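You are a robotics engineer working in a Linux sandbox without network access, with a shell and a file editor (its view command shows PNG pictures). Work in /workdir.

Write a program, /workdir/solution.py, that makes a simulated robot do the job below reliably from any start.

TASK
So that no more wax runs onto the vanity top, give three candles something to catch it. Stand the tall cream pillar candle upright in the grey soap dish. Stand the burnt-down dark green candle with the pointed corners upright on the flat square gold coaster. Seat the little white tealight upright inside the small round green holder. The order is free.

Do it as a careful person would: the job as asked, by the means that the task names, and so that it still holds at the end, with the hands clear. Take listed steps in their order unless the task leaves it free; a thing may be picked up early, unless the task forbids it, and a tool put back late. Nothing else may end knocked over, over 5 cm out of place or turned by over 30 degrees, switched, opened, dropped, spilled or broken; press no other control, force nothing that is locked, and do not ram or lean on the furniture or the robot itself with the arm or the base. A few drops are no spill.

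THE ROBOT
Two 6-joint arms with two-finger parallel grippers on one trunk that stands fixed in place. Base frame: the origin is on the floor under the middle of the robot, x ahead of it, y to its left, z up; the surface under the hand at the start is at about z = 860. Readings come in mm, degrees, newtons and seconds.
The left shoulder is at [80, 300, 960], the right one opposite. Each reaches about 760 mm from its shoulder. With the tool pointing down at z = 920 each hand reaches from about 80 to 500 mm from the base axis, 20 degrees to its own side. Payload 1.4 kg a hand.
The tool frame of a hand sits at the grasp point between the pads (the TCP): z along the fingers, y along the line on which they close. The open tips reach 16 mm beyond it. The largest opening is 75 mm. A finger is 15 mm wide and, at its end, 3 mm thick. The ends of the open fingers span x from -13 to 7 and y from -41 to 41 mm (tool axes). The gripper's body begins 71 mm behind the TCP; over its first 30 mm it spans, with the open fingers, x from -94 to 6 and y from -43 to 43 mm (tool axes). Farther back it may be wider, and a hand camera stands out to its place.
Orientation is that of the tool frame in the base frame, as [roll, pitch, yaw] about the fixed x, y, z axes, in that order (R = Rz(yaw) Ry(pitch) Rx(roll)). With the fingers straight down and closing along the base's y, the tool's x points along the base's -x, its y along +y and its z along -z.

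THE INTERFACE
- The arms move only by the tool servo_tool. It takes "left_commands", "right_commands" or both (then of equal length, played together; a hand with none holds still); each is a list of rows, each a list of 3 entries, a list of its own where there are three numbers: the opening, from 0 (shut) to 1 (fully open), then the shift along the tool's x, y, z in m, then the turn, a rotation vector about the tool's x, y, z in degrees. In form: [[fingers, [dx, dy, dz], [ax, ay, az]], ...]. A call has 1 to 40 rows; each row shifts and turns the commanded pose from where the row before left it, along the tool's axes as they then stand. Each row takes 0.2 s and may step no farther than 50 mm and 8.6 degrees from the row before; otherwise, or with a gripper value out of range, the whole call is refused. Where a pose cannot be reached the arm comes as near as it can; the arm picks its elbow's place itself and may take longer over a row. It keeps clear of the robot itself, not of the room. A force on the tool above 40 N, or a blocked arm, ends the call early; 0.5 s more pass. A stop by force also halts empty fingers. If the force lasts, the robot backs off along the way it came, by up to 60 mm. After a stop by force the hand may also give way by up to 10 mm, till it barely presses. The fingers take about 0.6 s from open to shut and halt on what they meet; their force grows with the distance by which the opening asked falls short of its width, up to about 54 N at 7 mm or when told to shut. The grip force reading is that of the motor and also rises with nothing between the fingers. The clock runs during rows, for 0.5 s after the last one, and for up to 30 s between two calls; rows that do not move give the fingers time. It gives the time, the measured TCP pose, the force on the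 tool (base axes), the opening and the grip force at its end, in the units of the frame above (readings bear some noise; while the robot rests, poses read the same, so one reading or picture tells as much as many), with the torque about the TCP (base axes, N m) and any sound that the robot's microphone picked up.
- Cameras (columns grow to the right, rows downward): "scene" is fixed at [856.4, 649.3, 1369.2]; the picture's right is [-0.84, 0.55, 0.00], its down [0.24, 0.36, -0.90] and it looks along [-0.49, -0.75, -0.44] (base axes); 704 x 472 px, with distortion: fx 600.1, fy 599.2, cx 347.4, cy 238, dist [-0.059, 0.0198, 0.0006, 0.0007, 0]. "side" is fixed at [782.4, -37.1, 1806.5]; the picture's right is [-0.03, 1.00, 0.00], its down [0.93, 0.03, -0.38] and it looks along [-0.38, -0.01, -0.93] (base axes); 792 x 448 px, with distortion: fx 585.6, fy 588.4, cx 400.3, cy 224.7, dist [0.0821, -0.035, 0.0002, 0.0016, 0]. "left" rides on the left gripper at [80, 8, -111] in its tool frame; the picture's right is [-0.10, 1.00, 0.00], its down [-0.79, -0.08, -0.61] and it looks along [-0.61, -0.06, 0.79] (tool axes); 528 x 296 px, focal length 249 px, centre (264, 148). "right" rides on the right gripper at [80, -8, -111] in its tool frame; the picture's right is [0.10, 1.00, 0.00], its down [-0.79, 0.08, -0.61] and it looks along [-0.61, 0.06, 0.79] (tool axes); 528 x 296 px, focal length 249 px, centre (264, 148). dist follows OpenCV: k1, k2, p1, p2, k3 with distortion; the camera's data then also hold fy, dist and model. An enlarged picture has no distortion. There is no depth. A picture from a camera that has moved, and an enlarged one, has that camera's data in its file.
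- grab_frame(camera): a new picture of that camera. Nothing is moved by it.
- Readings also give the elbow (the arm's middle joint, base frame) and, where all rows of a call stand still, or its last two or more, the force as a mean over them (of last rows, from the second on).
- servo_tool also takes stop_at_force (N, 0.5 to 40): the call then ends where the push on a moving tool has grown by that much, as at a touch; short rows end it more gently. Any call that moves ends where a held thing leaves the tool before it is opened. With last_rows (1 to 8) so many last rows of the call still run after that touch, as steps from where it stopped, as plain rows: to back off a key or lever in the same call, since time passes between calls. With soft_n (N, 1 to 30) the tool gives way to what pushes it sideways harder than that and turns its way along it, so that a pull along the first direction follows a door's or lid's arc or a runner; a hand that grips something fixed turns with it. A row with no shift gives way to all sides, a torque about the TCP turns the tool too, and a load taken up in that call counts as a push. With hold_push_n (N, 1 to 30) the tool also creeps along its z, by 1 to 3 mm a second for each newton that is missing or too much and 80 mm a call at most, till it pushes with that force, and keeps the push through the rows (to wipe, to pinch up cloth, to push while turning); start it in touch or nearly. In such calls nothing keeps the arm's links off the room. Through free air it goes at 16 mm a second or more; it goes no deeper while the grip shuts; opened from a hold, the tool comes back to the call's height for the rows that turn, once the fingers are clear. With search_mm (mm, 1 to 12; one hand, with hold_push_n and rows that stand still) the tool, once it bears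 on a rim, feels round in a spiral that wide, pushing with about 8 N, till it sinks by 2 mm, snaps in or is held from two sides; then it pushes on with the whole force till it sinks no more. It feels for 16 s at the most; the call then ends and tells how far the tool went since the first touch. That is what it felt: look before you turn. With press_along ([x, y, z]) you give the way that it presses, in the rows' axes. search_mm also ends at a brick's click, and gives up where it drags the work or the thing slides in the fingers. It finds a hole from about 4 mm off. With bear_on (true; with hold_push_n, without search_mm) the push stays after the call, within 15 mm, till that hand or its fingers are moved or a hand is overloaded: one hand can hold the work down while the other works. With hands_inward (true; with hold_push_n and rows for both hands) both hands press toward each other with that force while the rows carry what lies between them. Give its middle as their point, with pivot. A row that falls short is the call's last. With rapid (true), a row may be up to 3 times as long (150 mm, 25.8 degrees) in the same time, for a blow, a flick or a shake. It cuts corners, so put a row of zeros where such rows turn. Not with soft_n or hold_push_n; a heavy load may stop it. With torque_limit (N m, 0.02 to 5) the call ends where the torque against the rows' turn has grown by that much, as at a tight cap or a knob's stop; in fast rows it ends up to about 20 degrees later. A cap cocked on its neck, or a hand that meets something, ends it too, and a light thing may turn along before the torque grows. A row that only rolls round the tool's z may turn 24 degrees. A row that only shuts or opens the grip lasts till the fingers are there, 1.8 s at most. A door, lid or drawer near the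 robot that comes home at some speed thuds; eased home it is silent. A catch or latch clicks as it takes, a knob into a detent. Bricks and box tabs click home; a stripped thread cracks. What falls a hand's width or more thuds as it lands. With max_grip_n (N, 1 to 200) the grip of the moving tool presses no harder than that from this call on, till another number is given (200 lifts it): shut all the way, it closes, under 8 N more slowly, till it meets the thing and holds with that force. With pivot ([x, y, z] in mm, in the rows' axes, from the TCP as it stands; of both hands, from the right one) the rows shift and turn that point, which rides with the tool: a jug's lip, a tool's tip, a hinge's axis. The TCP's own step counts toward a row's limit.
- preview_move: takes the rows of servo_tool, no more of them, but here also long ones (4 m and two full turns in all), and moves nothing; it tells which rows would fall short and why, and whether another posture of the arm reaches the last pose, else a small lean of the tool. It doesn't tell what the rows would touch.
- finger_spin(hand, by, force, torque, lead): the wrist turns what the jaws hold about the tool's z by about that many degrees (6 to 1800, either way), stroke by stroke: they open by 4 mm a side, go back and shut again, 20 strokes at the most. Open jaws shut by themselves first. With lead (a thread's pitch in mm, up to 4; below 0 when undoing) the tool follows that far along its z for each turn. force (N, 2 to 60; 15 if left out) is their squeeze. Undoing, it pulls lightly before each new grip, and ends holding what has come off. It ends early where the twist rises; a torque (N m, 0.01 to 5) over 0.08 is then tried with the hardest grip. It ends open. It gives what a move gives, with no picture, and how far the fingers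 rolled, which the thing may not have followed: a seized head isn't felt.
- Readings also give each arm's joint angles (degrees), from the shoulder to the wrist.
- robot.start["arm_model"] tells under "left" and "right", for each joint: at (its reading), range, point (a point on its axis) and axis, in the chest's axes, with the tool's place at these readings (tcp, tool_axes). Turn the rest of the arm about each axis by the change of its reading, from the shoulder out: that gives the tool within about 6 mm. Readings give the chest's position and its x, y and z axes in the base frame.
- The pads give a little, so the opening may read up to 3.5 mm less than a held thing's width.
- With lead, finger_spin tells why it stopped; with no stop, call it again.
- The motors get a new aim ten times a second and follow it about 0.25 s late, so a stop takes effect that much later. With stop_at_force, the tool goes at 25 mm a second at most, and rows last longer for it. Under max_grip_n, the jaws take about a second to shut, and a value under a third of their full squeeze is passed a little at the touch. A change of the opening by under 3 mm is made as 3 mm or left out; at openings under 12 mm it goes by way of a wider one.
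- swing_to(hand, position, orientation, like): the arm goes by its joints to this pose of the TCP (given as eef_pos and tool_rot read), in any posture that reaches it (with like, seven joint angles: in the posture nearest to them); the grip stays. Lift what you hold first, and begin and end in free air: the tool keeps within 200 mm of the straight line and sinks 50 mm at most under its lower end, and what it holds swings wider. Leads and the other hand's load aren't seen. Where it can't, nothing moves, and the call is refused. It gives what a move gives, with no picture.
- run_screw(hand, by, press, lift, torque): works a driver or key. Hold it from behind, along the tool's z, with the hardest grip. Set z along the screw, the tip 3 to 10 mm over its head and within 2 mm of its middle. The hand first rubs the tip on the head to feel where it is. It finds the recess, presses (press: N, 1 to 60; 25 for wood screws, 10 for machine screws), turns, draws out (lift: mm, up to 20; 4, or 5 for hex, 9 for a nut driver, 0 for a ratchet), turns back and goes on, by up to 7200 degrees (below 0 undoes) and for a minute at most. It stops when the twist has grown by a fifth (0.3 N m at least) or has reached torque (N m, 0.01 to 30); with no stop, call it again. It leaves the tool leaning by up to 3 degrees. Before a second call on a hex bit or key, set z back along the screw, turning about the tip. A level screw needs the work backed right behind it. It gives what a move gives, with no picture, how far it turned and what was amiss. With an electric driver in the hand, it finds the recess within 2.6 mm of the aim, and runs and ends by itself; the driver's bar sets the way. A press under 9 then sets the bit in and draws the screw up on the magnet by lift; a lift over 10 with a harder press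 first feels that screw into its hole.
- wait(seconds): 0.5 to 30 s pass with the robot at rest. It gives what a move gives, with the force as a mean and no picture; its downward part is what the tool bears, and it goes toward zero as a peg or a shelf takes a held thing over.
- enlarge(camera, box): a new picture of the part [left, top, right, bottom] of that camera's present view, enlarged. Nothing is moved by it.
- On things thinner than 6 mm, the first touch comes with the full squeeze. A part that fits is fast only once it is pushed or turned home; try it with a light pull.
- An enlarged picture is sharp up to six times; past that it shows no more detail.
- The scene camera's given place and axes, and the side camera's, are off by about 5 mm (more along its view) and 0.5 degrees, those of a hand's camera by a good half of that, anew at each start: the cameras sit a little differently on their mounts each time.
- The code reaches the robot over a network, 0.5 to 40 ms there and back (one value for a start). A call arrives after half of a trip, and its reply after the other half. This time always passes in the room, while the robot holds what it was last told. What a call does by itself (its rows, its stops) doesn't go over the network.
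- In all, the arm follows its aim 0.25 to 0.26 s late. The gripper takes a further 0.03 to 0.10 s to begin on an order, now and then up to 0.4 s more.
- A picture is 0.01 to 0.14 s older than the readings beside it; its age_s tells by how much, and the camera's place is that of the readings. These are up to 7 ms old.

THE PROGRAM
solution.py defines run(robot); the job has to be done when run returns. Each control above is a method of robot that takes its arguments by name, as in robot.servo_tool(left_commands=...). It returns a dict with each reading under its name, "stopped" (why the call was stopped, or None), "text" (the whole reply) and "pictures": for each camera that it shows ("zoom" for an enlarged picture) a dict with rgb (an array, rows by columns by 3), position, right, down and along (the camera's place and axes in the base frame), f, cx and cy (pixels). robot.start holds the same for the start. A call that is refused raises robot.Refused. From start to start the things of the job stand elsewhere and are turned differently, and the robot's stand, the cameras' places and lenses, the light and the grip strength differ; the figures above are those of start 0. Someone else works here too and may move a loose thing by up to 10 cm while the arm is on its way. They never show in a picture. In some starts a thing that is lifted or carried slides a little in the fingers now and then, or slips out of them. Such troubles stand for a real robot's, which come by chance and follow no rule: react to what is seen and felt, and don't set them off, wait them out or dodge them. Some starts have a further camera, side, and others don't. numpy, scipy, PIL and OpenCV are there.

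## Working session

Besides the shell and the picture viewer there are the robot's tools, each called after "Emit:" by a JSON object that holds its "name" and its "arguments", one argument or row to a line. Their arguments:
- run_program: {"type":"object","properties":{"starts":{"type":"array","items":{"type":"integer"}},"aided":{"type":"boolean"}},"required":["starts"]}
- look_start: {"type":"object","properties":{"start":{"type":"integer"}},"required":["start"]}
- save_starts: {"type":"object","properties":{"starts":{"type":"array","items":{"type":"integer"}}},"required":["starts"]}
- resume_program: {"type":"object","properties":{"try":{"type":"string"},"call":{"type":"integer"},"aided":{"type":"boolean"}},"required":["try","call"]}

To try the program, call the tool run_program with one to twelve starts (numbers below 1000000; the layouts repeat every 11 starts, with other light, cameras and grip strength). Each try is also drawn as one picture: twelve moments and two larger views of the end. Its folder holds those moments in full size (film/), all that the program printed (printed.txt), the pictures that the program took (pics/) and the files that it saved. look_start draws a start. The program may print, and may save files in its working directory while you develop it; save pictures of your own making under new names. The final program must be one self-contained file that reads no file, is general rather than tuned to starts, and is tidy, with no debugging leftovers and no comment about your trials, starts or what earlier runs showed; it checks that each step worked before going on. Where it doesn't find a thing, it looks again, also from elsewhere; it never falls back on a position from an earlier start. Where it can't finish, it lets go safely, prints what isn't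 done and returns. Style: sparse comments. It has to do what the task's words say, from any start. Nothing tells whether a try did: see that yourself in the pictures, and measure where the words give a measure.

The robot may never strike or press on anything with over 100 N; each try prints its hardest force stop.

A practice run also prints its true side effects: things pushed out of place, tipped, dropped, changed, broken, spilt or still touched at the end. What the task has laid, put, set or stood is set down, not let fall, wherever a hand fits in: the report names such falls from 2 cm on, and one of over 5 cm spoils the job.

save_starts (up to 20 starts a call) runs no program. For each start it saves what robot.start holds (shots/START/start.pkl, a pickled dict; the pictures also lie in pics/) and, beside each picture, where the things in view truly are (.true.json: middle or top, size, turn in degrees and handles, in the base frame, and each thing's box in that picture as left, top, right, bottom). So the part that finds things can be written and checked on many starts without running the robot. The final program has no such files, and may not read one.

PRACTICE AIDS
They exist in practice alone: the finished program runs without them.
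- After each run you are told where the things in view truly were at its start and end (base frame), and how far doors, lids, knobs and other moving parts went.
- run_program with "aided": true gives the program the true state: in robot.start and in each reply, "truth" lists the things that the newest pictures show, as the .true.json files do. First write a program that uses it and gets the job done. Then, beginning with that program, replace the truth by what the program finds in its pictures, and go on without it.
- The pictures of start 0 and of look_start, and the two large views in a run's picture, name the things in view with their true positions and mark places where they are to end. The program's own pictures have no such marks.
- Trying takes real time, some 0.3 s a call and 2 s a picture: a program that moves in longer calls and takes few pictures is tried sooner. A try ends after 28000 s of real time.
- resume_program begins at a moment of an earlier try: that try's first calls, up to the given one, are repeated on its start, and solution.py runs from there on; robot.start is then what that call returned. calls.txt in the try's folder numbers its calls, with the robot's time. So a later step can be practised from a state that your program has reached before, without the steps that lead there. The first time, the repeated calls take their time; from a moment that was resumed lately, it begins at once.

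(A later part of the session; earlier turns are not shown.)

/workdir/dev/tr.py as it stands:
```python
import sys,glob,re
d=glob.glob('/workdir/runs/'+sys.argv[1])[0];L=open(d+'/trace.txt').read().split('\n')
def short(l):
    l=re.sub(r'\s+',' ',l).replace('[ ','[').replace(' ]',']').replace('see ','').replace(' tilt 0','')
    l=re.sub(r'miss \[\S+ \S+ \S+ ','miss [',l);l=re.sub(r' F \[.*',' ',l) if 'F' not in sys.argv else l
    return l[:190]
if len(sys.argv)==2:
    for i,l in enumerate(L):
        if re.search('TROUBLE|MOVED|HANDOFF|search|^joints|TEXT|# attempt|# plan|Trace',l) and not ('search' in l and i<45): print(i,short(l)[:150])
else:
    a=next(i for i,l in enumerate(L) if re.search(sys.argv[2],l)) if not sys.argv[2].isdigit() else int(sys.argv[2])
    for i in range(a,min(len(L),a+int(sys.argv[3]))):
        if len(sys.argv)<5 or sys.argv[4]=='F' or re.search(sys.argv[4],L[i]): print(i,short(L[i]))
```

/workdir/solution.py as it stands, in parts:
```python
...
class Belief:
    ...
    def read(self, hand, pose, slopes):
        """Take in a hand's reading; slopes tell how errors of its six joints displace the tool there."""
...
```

```bash
cd /workdir; sed -n 400,760p src/b_robot.py; cat dev/mk.sh
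```

```text
    def travel(self, arm, goal):
        for pose in self.route(arm, goal, 35):
            arm.move(pose, 30)

    def park(self, arm, azimuth=30, x=300, y=330, tilt=35):
        self.travel(arm, frame(tool_axes(-arm.side * azimuth, tilt), [x, arm.side * y, TABLE + 210]))

    # ---- finding things

    def prepare(self):
        for arm in self.arms:
            arm.move(shifted(arm.pose(), [-20, 0, 130]), 30)
            self.park(arm)
            self.eyes.find_fingers(arm.hand)

    def search(self, cameras, everywhere):
        for camera in cameras:
            if self.lost:
                view = self.eyes.take(camera)
                self.lost -= {name for name in sorted(self.lost) if self.eyes.search(name, view, everywhere)}
        # A catcher that shows nowhere else is still under its candle.
        self.lost -= {job.catcher for job in JOBS if self.is_over(job, 15)}

    def survey(self):
        """Make sure of all things: where they were last, else anywhere, else from other viewpoints."""
        missing = set(SHAPES) - self.eyes.look(SHAPES)
        self.lost = set(missing)
        self.search([*self.eyes.fixed, *HANDS], True)
        viewpoints = ((0, 300, 300, 20), (50, 380, 250, 40), (10, 420, 130, 35), (30, 250, 250, 10))
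        for viewpoint, arm in itertools.product(viewpoints, self.arms):
            if self.lost:
                self.park(arm, *viewpoint)
                self.lost -= self.eyes.look(SHAPES, [*self.eyes.fixed, arm.hand])
                self.search([arm.hand, *self.eyes.fixed], True)
                self.park(arm)
        self.eyes.look(sorted(missing - self.lost))

    def require(self, *names):
        for name in self.lost.intersection(names):
            raise Trouble(f"the {name} is not in sight")

    # ---- planning

    @staticmethod
    def grasp_pose(job, azimuth, tilt, spot):
        R = tool_axes(azimuth, tilt)
        if job.candle == "tealight":
            # The tips can't follow it into the holder, so they take it by its upper half.
            on_axis, lowest = R @ [1, 0, 16], R @ [6.7, 0, 16]
            return frame(R, spot + [-on_axis[0], -on_axis[1], 8.5 - lowest[2]])
        if job.candle == "green candle":
            # At the end of its reach the hand lies flatter and takes the near corners.
            flatter = max(0, tilt - 56)
            return drawn_back(frame(R, spot), 5 + 3.5 * flatter, 26 + 2.5 * flatter)
        return frame(R, spot + UP * 75)

    @staticmethod
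    def stand_off(job, pose, share=1.0):
        return drawn_back(pose, share * job.back, share * job.rise)

    def skew(self, job, yaw, name):
        """How far from square to the named thing this yaw is, where that matters."""
        return abs(wrap(yaw - self.yaw_of(name), 90)) if SHAPES[job.candle].period else 0

    def pose_cost(self, arm, job, pose, skip):
        """How awkward a grasp or release at this pose is, with its ways in and out."""
        way = [self.stand_off(job, pose, share) for share in (0, 0.3, 0.6, 1)]
        stretch = max(map(arm.stretch, way + [drawn_back(pose, 15, job.lift)]))
        if self.camera_at(pose)[2] - TABLE < (17 if arm.load else 22) or stretch == np.inf:
            return np.inf
        room = min(self.clearance(arm, p, job.opening, skip) for p in way)
        camera_room = self.clutter.query([self.camera_at(p) for p in way])[0].min()
        twist = wrap(heading(pose[:3, 1]) - 90 - arm.azimuth_to(pose[:3, 3]))
        repeats = sum(other is arm and norm(step_between(pose, old)) < 14 for other, old in self.failed)
        cost = 1.5 * max(0, 25 - room) + max(0, 70 - camera_room) + 0.15 * abs(twist)
        cost += (max(0, stretch - 480) / 8) ** 2 + 25 * repeats
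        return cost if room > 4 else np.inf

    def best_pose(self, arm, job, tilt, spot, square_to, most_skew):
        """The cheapest grasp of a candle at this spot, as (cost, azimuth)."""
        options = [(np.inf, 0)]
        for azimuth in arm.azimuth_to(spot) + np.arange(-72, 73, 3):
            skew = self.skew(job, azimuth, square_to)
            if skew <= most_skew:
                pose = self.grasp_pose(job, azimuth, tilt, spot)
                options.append((self.pose_cost(arm, job, pose, (job.candle, square_to)) + 0.8 * skew, azimuth))
        return min(options)

    def seat(self, job):
        return self.place_of(job.catcher) + UP * job.floor

    def plan(self, job):
        """The arm, azimuth and tilt that serve best for both taking and setting down."""
        options = []
        for arm, tilt in itertools.product(self.arms, job.tilts):
            taking, azimuth = self.best_pose(arm, job, tilt, self.place_of(job.candle), job.candle, 12)
            if taking < np.inf:
                # A little less tilt should do as well, since the readings are not yet exact.
                putting = [self.best_pose(arm, job, t, self.seat(job), job.catcher, 30)[0] for t in (tilt, tilt - 3)]
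                cost = taking + putting[0] + 15 * (putting[1] == np.inf) + tilt + 2.5 * max(0, tilt - 56)
                options.append((cost, arm, azimuth, tilt))
        cost, *plan = min(options, key=lambda o: o[0], default=[np.inf])
        if cost == np.inf:
            raise Trouble(f"no hand has room and reach for the {job.candle}")
        return plan

    # ---- picking

    def approach(self, arm, job, azimuth, tilt):
        """Bring the open fingers round the candle, looking again at each stage."""
        planned = self.belief.world(job.candle)

        def grasp(by_hand):
            seen = self.eyes.look([job.candle], [arm.hand])
            if not seen and self.eyes.look([job.candle]):
                # Only the hand's own camera tells where the fingers are relative to it; a faint match will now do.
                seen = not by_hand or self.eyes.look([job.candle], [arm.hand], 0.4)
            change = step_between(planned, self.belief.world(job.candle))
            if not seen or norm(change[3:5]) > 20 or self.skew(job, heading(planned[:3, 0]), job.candle) > 8:
                raise Trouble(f"the {arm.hand} hand doesn't see the {job.candle} where it was")
            return self.grasp_pose(job, azimuth, tilt, self.place_of(job.candle))

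        pose = self.grasp_pose(job, azimuth, tilt, planned[:3, 3])
        self.travel(arm, shifted(self.stand_off(job, pose), UP * 15))
        self.eyes.look(SHAPES, [*self.eyes.fixed, arm.hand])
        arm.set_gap(job.opening)
        for share in (1, 0.55, 0):
            pose = self.stand_off(job, grasp(share == 1), share)
            if self.clearance(arm, pose, job.opening, (job.candle,)) < 2:
                raise Trouble(f"something is in the way to the {job.candle}")
            arm.follow(pose, 8, 25)
            arm.arrive(pose, 1.2, 3)
        arm.arrive(grasp(False), 1.5, 2, 10)

    def grip_of(self, arm):
        return inverse(arm.pose()) @ self.belief.world(arm.load)

    def grip(self, arm, job):
        arm.set_gap(0, max_grip_n=job.force)
        if abs(arm.gap + 0.08 * arm.squeeze - job.width) > 8:
            raise Trouble(f"the fingers missed the {job.candle}")
        arm.load = job.candle
        # The squeeze centres the candle between the pads; it squares a square one to them and flattens a round one.
        held, shape = self.grip_of(arm), SHAPES[job.candle]
        if shape.period:
            held = held @ upright(NONE[:3], wrap(heading(held[1, :3]), 90))
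        else:
            self.belief.shapes[job.candle] = shape.squeezed(held[1, :3], 0.8 * max(0, 1 - arm.gap / job.width))
        held[1, 3] = 0
        self.belief.put(job.candle, self.belief.pose[arm.hand + " fingers"] @ held, GRIPPED, arm.hand)
        self.eyes.look([job.candle], [arm.hand])

    @staticmethod
    def holds(arm, job):
        return arm.gap > job.width - 22 and arm.squeeze > 3

    def watch(self, arm, job, cameras=None):
        """Check by feel and sight how the load sits in the fingers, and where its catcher is now."""
        if not self.holds(arm, job):
            raise Trouble(f"the {job.candle} slipped out")
        self.lost = {job.catcher} - self.eyes.look([job.catcher, job.candle], cameras)
        if cameras:
            self.lost -= self.eyes.look(self.lost)
        self.search([*self.eyes.fixed, *HANDS], False)

    def lift(self, arm, job):
        held, lifted = self.grip_of(arm), drawn_back(arm.pose(), 10, 24)
        arm.bear(job.weight)
        arm.follow(lifted, 5, 14)
        arm.settle(lifted, 4, 5)
        self.belief.loosen(arm.hand, job.weight * YIELD)
        self.belief.loosen(job.candle, GRIPPED)
        self.watch(arm, job)
        if norm(self.grip_of(arm)[:3, 3] - held[:3, 3]) > SHAPES[job.candle].height / 6 + 3:
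            raise Trouble(f"the {job.candle} slid in the fingers")

    # ---- placing

    def hand_for(self, arm, pose):
        """The hand's pose that gives its load this one."""
        return pose @ inverse(self.grip_of(arm))

    def release_yaw(self, arm, job):
        now, options = self.yaw_of(job.candle), []
        for yaw in now + np.arange(-120, 121, 2):
            cost = self.pose_cost(arm, job, self.hand_for(arm, upright(self.seat(job), yaw)), (job.catcher,))
            options.append((cost + 0.8 * self.skew(job, yaw, job.catcher) + 0.03 * abs(yaw - now), yaw))
        cost, yaw = min(options)
        if cost == np.inf:
            raise Trouble(f"the {job.catcher} is out of this grip's reach")
        return yaw

    def carry(self, arm, job, goal):
        """Take the candle to this pose, making up for any sliding; False if its catcher is moved meanwhile."""
        seat = self.seat(job)
        way = [pose @ self.grip_of(arm) for pose in [arm.pose(), *self.route(arm, self.hand_for(arm, goal), 13)]]
        for a, b in zip(way, way[1:]):
            for pose in legs(a, b, 40):
                arm.move(self.hand_for(arm, pose), 12)
                self.watch(arm, job, [arm.hand])
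                arm.arrive(self.hand_for(arm, pose), 8, 6)
                if norm(self.seat(job) - seat) > 20:
                    return False
        return True

    def offset(self, job):
        """The candle's foot from its seat, in the catcher's axes."""
        return apply(inverse(self.belief.world(job.catcher)), self.place_of(job.candle)) - UP * job.floor

    def is_over(self, job, reach):
        return {job.candle, job.catcher} <= set(self.belief.pose) and norm(self.offset(job)[:2]) < reach

    def line_up(self, arm, job, yaw):
        """Centre the candle just over the catcher's rim; False if the catcher was moved."""
        over = UP * (SHAPES[job.catcher].height - job.floor + 8)
        tolerance = 0.8 if job.candle == "tealight" else 1.3
        for _ in range(5):
            self.watch(arm, job)
            self.require(job.catcher)
            x, y, z = self.offset(job) - over
            if np.hypot(x, y) > 25:
                return False
            if np.hypot(x, y) < tolerance and abs(z) < 4 and lean_of(self.belief.world(job.candle)) < 2:
                break
            arm.settle(self.hand_for(arm, upright(self.seat(job) + over, yaw)), 0.6 * tolerance, 2.5)
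        return True

    def lower(self, arm, pose):
        """Lower the load to this pose, or until it bears on something."""
        goal = self.hand_for(arm, pose)
        heights = [np.inf] * 3
        for _ in range(40):
            heights.append(arm.pose()[2, 3] - goal[2, 3])
            if heights[-1] < 1 or heights[-4] - heights[-1] < 1.5 or arm.resting:
                break
            arm.move(shifted(goal, UP * max(-1, heights[-1] - 5)), 3)

    def place(self, arm, job):
        rim = SHAPES[job.catcher].height
        for _ in range(5):
            yaw = self.release_yaw(arm, job)
            above = upright(self.seat(job) + UP * (max(rim, 10) - job.floor + 15), yaw)
            if not (self.carry(arm, job, above) and self.line_up(arm, job, yaw)):
                continue
            depth = 0
            if job.candle == "tealight":
                tips = apply(arm.pose(), np.array([6.7, 0, 16]))[2] - self.place_of(job.candle)[2]
                depth = max(0, rim + 3.5 - tips - job.floor)
            self.lower(arm, upright(self.seat(job) + UP * depth, yaw))
            self.belief.loosen(arm.hand, job.weight * YIELD)
            self.watch(arm, job)
            x, y, z = self.offset(job)
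            if abs(x) < job.play[0] - 3 and abs(y) < job.play[1] - 3 and z < depth + 4:
                return self.let_go(arm, job)
            arm.bear(job.weight)
            arm.follow(shifted(arm.pose(), UP * (rim - job.floor + 15 - z)), 5, 14)
        raise Trouble(f"the {job.candle} won't go in")

    def let_go(self, arm, job):
        level = self.seat(job)[2] if self.is_over(job, max(job.play) + 3) else TABLE
        self.belief.put(job.candle, upright([*self.place_of(job.candle)[:2], level], self.yaw_of(job.candle)), SET_DOWN)
        self.belief.shapes[job.candle] = SHAPES[job.candle]
        arm.load = None
        arm.bear(0)

    def set_aside(self, arm, job, origin):
        """Stand the load on the nearest free spot on the way back to where it came from."""
        here = upright([*self.place_of(job.candle)[:2], TABLE], self.yaw_of(job.candle))
        for share in np.linspace(0, 1, 21):
            spot = between(here, origin, share)
            if self.pose_cost(arm, job, self.hand_for(arm, spot), ()) < 35:
                if not share or self.carry(arm, job, shifted(spot, UP * 20)):
                    return self.lower(arm, shifted(spot, -2 * UP))
        raise Trouble(f"there is no free spot for the {job.candle}")

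    def put_down(self, arm):
        """Lower the load straight down, as it is held."""
        pose = self.belief.world(arm.load)
        self.lower(arm, shifted(pose, UP * (TABLE - 2 - apply(pose, SHAPES[arm.load].points)[:, 2].min())))

    def withdraw(self, arm, job):
        if job.weight > 2:
            arm.move(arm.pose(), 4)
            self.belief.loosen(arm.hand, job.weight * YIELD)
        # Tips that dip into the holder would drag it along, so they open just a little, and rise if they are caught.
        gap = job.width + 6 if job.candle == "tealight" else job.opening
        for _ in range(3):
            arm.set_gap(gap)
            if arm.gap > gap - 3:
                break
            arm.set_gap(job.width - 3)
            arm.settle(shifted(arm.pose(), UP * 4), 2, 1.5)
        start = arm.pose()
        if job.candle != "pillar candle":
            start = shifted(start, UP * 12)
            arm.settle(start, 4, 4)
        if gap < job.opening:
            arm.set_gap(job.opening)
        arm.follow(self.stand_off(job, start), 10, 30)
        self.eyes.look([job.catcher, job.candle], [arm.hand])

    # ---- the whole

    def is_done(self, job):
        if self.lost & {job.candle, job.catcher}:
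            return False
        x, y, z = self.offset(job)
        return (abs(x) < job.play[0] and abs(y) < job.play[1] and abs(z) < 4
                and lean_of(self.belief.world(job.candle)) < 7)

    def tries(self, step, *arguments):
        try:
            step(*arguments)
            return True
        except self.troubles as trouble:
            print(f"Hitch: {trouble}")
            return False

    def attempt(self, job):
        """One try at a job; it always ends with the hand empty and parked."""
        self.require(job.catcher, job.candle)
        origin = upright([*self.place_of(job.candle)[:2], TABLE], self.yaw_of(job.candle))
        if 0.5 < norm(step_between(origin, self.belief.world(job.candle))) < 5:
            self.belief.put(job.candle, origin, STANDING)
            self.eyes.look([job.candle])
        arm, azimuth, tilt = self.plan(job)
        if self.tries(self.approach, arm, job, azimuth, tilt):
            all(self.tries(step, arm, job) for step in (self.grip, self.lift, self.place))
        else:
            self.failed.append((arm, self.grasp_pose(job, azimuth, tilt, origin[:3, 3])))
        if arm.load and self.holds(arm, job) and not self.tries(self.set_aside, arm, job, origin):
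            if self.holds(arm, job):
                self.tries(self.put_down, arm)
        if arm.load:
            self.let_go(arm, job)
        for _ in range(3):
            if self.tries(self.withdraw, arm, job) and self.tries(arm.set_gap, 75) and self.tries(self.park, arm):
                break
        self.eyes.look([job.catcher, job.candle])

    def work(self):
        self.prepare()
        self.survey()
        self.clutter = KDTree(self.eyes.clutter())
        for job in [job for job in JOBS for _ in range(2)] * 3:
            if not self.is_done(job) and self.tries(self.attempt, job):
                self.survey()


def run(robot):
    worker = Worker(robot)
    worker.tries(worker.work)
    for job in JOBS:
        print(("Done" if worker.is_done(job) else "NOT done") + f": the {job.candle} onto the {job.catcher}")
cd /workdir/src
if [ "$1" = final ]; then cat a_vision.py b_robot.py > ../solution.py; else cat a_vision.py b_robot.py z_dbg.py > ../solution.py; fi
python -m py_compile ../solution.py && wc -l ../solution.py
```

```bash
cd /workdir/dev; for s in 67 69 71 73 75 76; do echo "== $s"; grep -v '^#' ../runs/021_start$s/printed.txt | head -12; done; ls ../runs/021_start67; cat moves.py
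```

```text
== 67
side camera dropped
Hitch: the right hand doesn't see the green candle where it was
Done: the pillar candle onto the soap dish
Done: the green candle onto the coaster
Done: the tealight onto the holder
calls 249 pics 117 clock 391.0 cpu 184
== 69
Hitch: the left hand doesn't see the tealight where it was
Done: the pillar candle onto the soap dish
Done: the green candle onto the coaster
Done: the tealight onto the holder
calls 286 pics 159 clock 376.7 cpu 181
== 71
Hitch: the left hand doesn't see the tealight where it was
Done: the pillar candle onto the soap dish
Done: the green candle onto the coaster
Done: the tealight onto the holder
calls 282 pics 160 clock 373.7 cpu 183
== 73
side camera dropped
Hitch: the left hand doesn't see the pillar candle where it was
Done: the pillar candle onto the soap dish
Done: the green candle onto the coaster
Done: the tealight onto the holder
calls 285 pics 133 clock 387.6 cpu 146
== 75
side camera dropped
Hitch: the left hand doesn't see the green candle where it was
Done: the pillar candle onto the soap dish
Done: the green candle onto the coaster
Done: the tealight onto the holder
calls 241 pics 120 clock 333.8 cpu 135
== 76
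side camera dropped
Hitch: the right hand doesn't see the green candle where it was
Done: the pillar candle onto the soap dish
Done: the green candle onto the coaster
Done: the tealight onto the holder
calls 240 pics 110 clock 332.9 cpu 128
calls.txt
clutter.npy
film
film.png
log.pkl
obs.pkl
pics
printed.txt
snaps.pkl
solution.py
tiles.pkl
trace.txt
# moves.py RUNGLOB : when the catchers and bystanders truly moved, and where the nearest hand was
import sys,pickle,glob,numpy as np
for d in sorted(glob.glob('/workdir/runs/'+sys.argv[1])):
    L=pickle.load(open(d+'/log.pkl','rb'));last={};out=[];hands=None
    for i,(k,kw,r) in enumerate(L):
        if 'left_eef_pos' in r: hands=np.array([r['left_eef_pos'],r['right_eef_pos']])
        for t in r.get('truth') or []:
            n=t['name']
            if 'centre' not in t or n in('pillar candle','burnt-down candle','tealight'): continue
            c=np.array(t['centre'])
            if n in last and np.linalg.norm(c-last[n])>2.5: out.append('%s c%d %.0fmm (hand %.0f away)'%(n,i,np.linalg.norm(c-last[n]),np.linalg.norm(hands-last[n],axis=1).min()));last[n]=c
            last.setdefault(n,c)
    print(d[14:],out)
```

```bash
cd /workdir/dev; python tr.py 021_start67 | cut -c1-220 | head -60
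```

```text
33 # attempt pillar candle
34 # plan left -19.20712388112413 33
116  search soap dish scene False
117  search soap dish left False
118  search soap dish right False
146 # attempt green candle
147 # plan right -0.19727843696649927 40
157  t79 c102 green right q0.66 c0.98 k0.8 ok MOVED [639.9 -98.7 859.9] yaw-1 lean0.1 d81.9 err [-21.1 7.3 -0.1] H [0.3 0.4 -0.6 6.7 0.8 4.9]
159  t80 c104 green right q0.72 c0.94 k0.9 ok HANDOFF [641.5 -98.8 859.9] yaw1 lean0.1 d1.6 err [-19.5 7.2 -0.1] H [2.1 1.3 1.9 6.5 9.7 -1.7]
160 # TROUBLE the right hand doesn't the green candle where it was
184 # attempt green candle
185 # plan right 9.637379218894552 44
283 # attempt tealight
284 # plan left -39.77876696366518 30
411 joints left [0.1 0.4 -0.5 0.6 -0.5 -0.7]
412 joints right [-0. 0.6 0.1 0.5 -0.7 -2.8]
```

```bash
cd /workdir/dev; for s in 69 71 73 75 76; do echo "== $s"; python tr.py 021_start$s | cut -c1-200 | grep -E "MOVED|TROUBLE|attempt" ; done
```

```text
== 69
40 # attempt pillar candle
170 # attempt green candle
288 # attempt tealight
310  t175 c192 tealig left q1.00 c0.65 k0.9 ok MOVED [401.9 -44.3 860.1] yaw14 lean0.1 d60.5 err [-3.1 0.8 0.6] H [0.1 3.5 0.3 12. 6.3 5.5]
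311 # TROUBLE the left hand doesn't the tealight where it was
343 # attempt tealight
== 71
65 # attempt pillar candle
209 # attempt green candle
320 # attempt tealight
344 # TROUBLE the left hand doesn't the tealight where it was
361  t212 c221 tealig left q1.00 c1.00 k1.0 ok MOVED [440.1 161.4 859.7] yaw-46 lean0.2 d91.3 err [3.1 2.4 0.2] H [0.1 0.4 0.6 -2.9 2.1 -1.1]
378 # attempt tealight
== 73
30 # attempt pillar candle
48  t25 c28 pillar left q0.92 c0.84 k0.9 ok MOVED [645.8 60. 860.1] yaw-3 lean0.0 d75.4 err [-4.2 -8. 0.6] H [1.1 -1.3 0.3 1.1 -8.7 -7.5]
49 # TROUBLE the left hand doesn't the pillar candle where it was
72 # attempt pillar candle
184 # attempt green candle
308 # attempt tealight
== 75
30 # attempt pillar candle
140 # attempt green candle
155 # TROUBLE the left hand doesn't the green candle where it was
180 # attempt green candle
273 # attempt tealight
325  t167 c213 tealig left q0.76 c0.96 k0.8 FAIL MOVED [477.2 51.6 900.5] yaw11 lean0.1 d0.0 err [-9.8 -1.4 0.] tilt 1 
== 76
46 # attempt pillar candle
146 # attempt green candle
156  t81 c96 green right q0.89 c0.46 k0.8 ok MOVED [529.2 -7.7 860.] yaw-7 lean0.1 d70.1 err [-1.7 1.4 -0.] H [1.4 0. -1.6 2.7 -3.5 2.3]
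159 # TROUBLE the right hand doesn't the green candle where it was
181 # attempt green candle
277 # attempt tealight
```

```bash
cd /workdir; cp -r src src_v5; bash dev/mk.sh final; python -m pyflakes solution.py 2>&1 | head; awk 'length>120' solution.py | wc -l; grep -niE "trial|start[ _]?[0-9]|debug|truth|open\(|pickle|earlier" solution.py
```

```text
1243 ../solution.py
python3.13: No module named pyflakes
0
```

```bash
cd /workdir; python - <<'EOF'
import ast,re,collections
src=open('solution.py').read()
t=ast.parse(src)
defs=set()
for n in ast.walk(t):
    if isinstance(n,(ast.FunctionDef,ast.ClassDef)): defs.add(n.name)
    if isinstance(n,ast.Name) and isinstance(n.ctx,ast.Store): defs.add(n.id)
    if isinstance(n,ast.Attribute) and isinstance(n.ctx,ast.Store): defs.add(n.attr)
    if isinstance(n,ast.arg): defs.add(n.arg)
    if isinstance(n,ast.alias): defs.add((n.asname or n.name))
for d in sorted(defs):
    c=len(re.findall(r'\b'+d+r'\b',src))
    if c<2: print('once',d)
# unused locals/args
for f in ast.walk(t):
    if isinstance(f,ast.FunctionDef):
        st={n.id for n in ast.walk(f) if isinstance(n,ast.Name) and isinstance(n.ctx,ast.Store)}|{a.arg for a in f.args.args}
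        ld={n.id for n in ast.walk(f) if isinstance(n,ast.Name) and isinstance(n.ctx,ast.Load)}
        u=st-ld-{'_','self'}
        if u: print(f.name,u)
EOF
```

```text
(no output)
```

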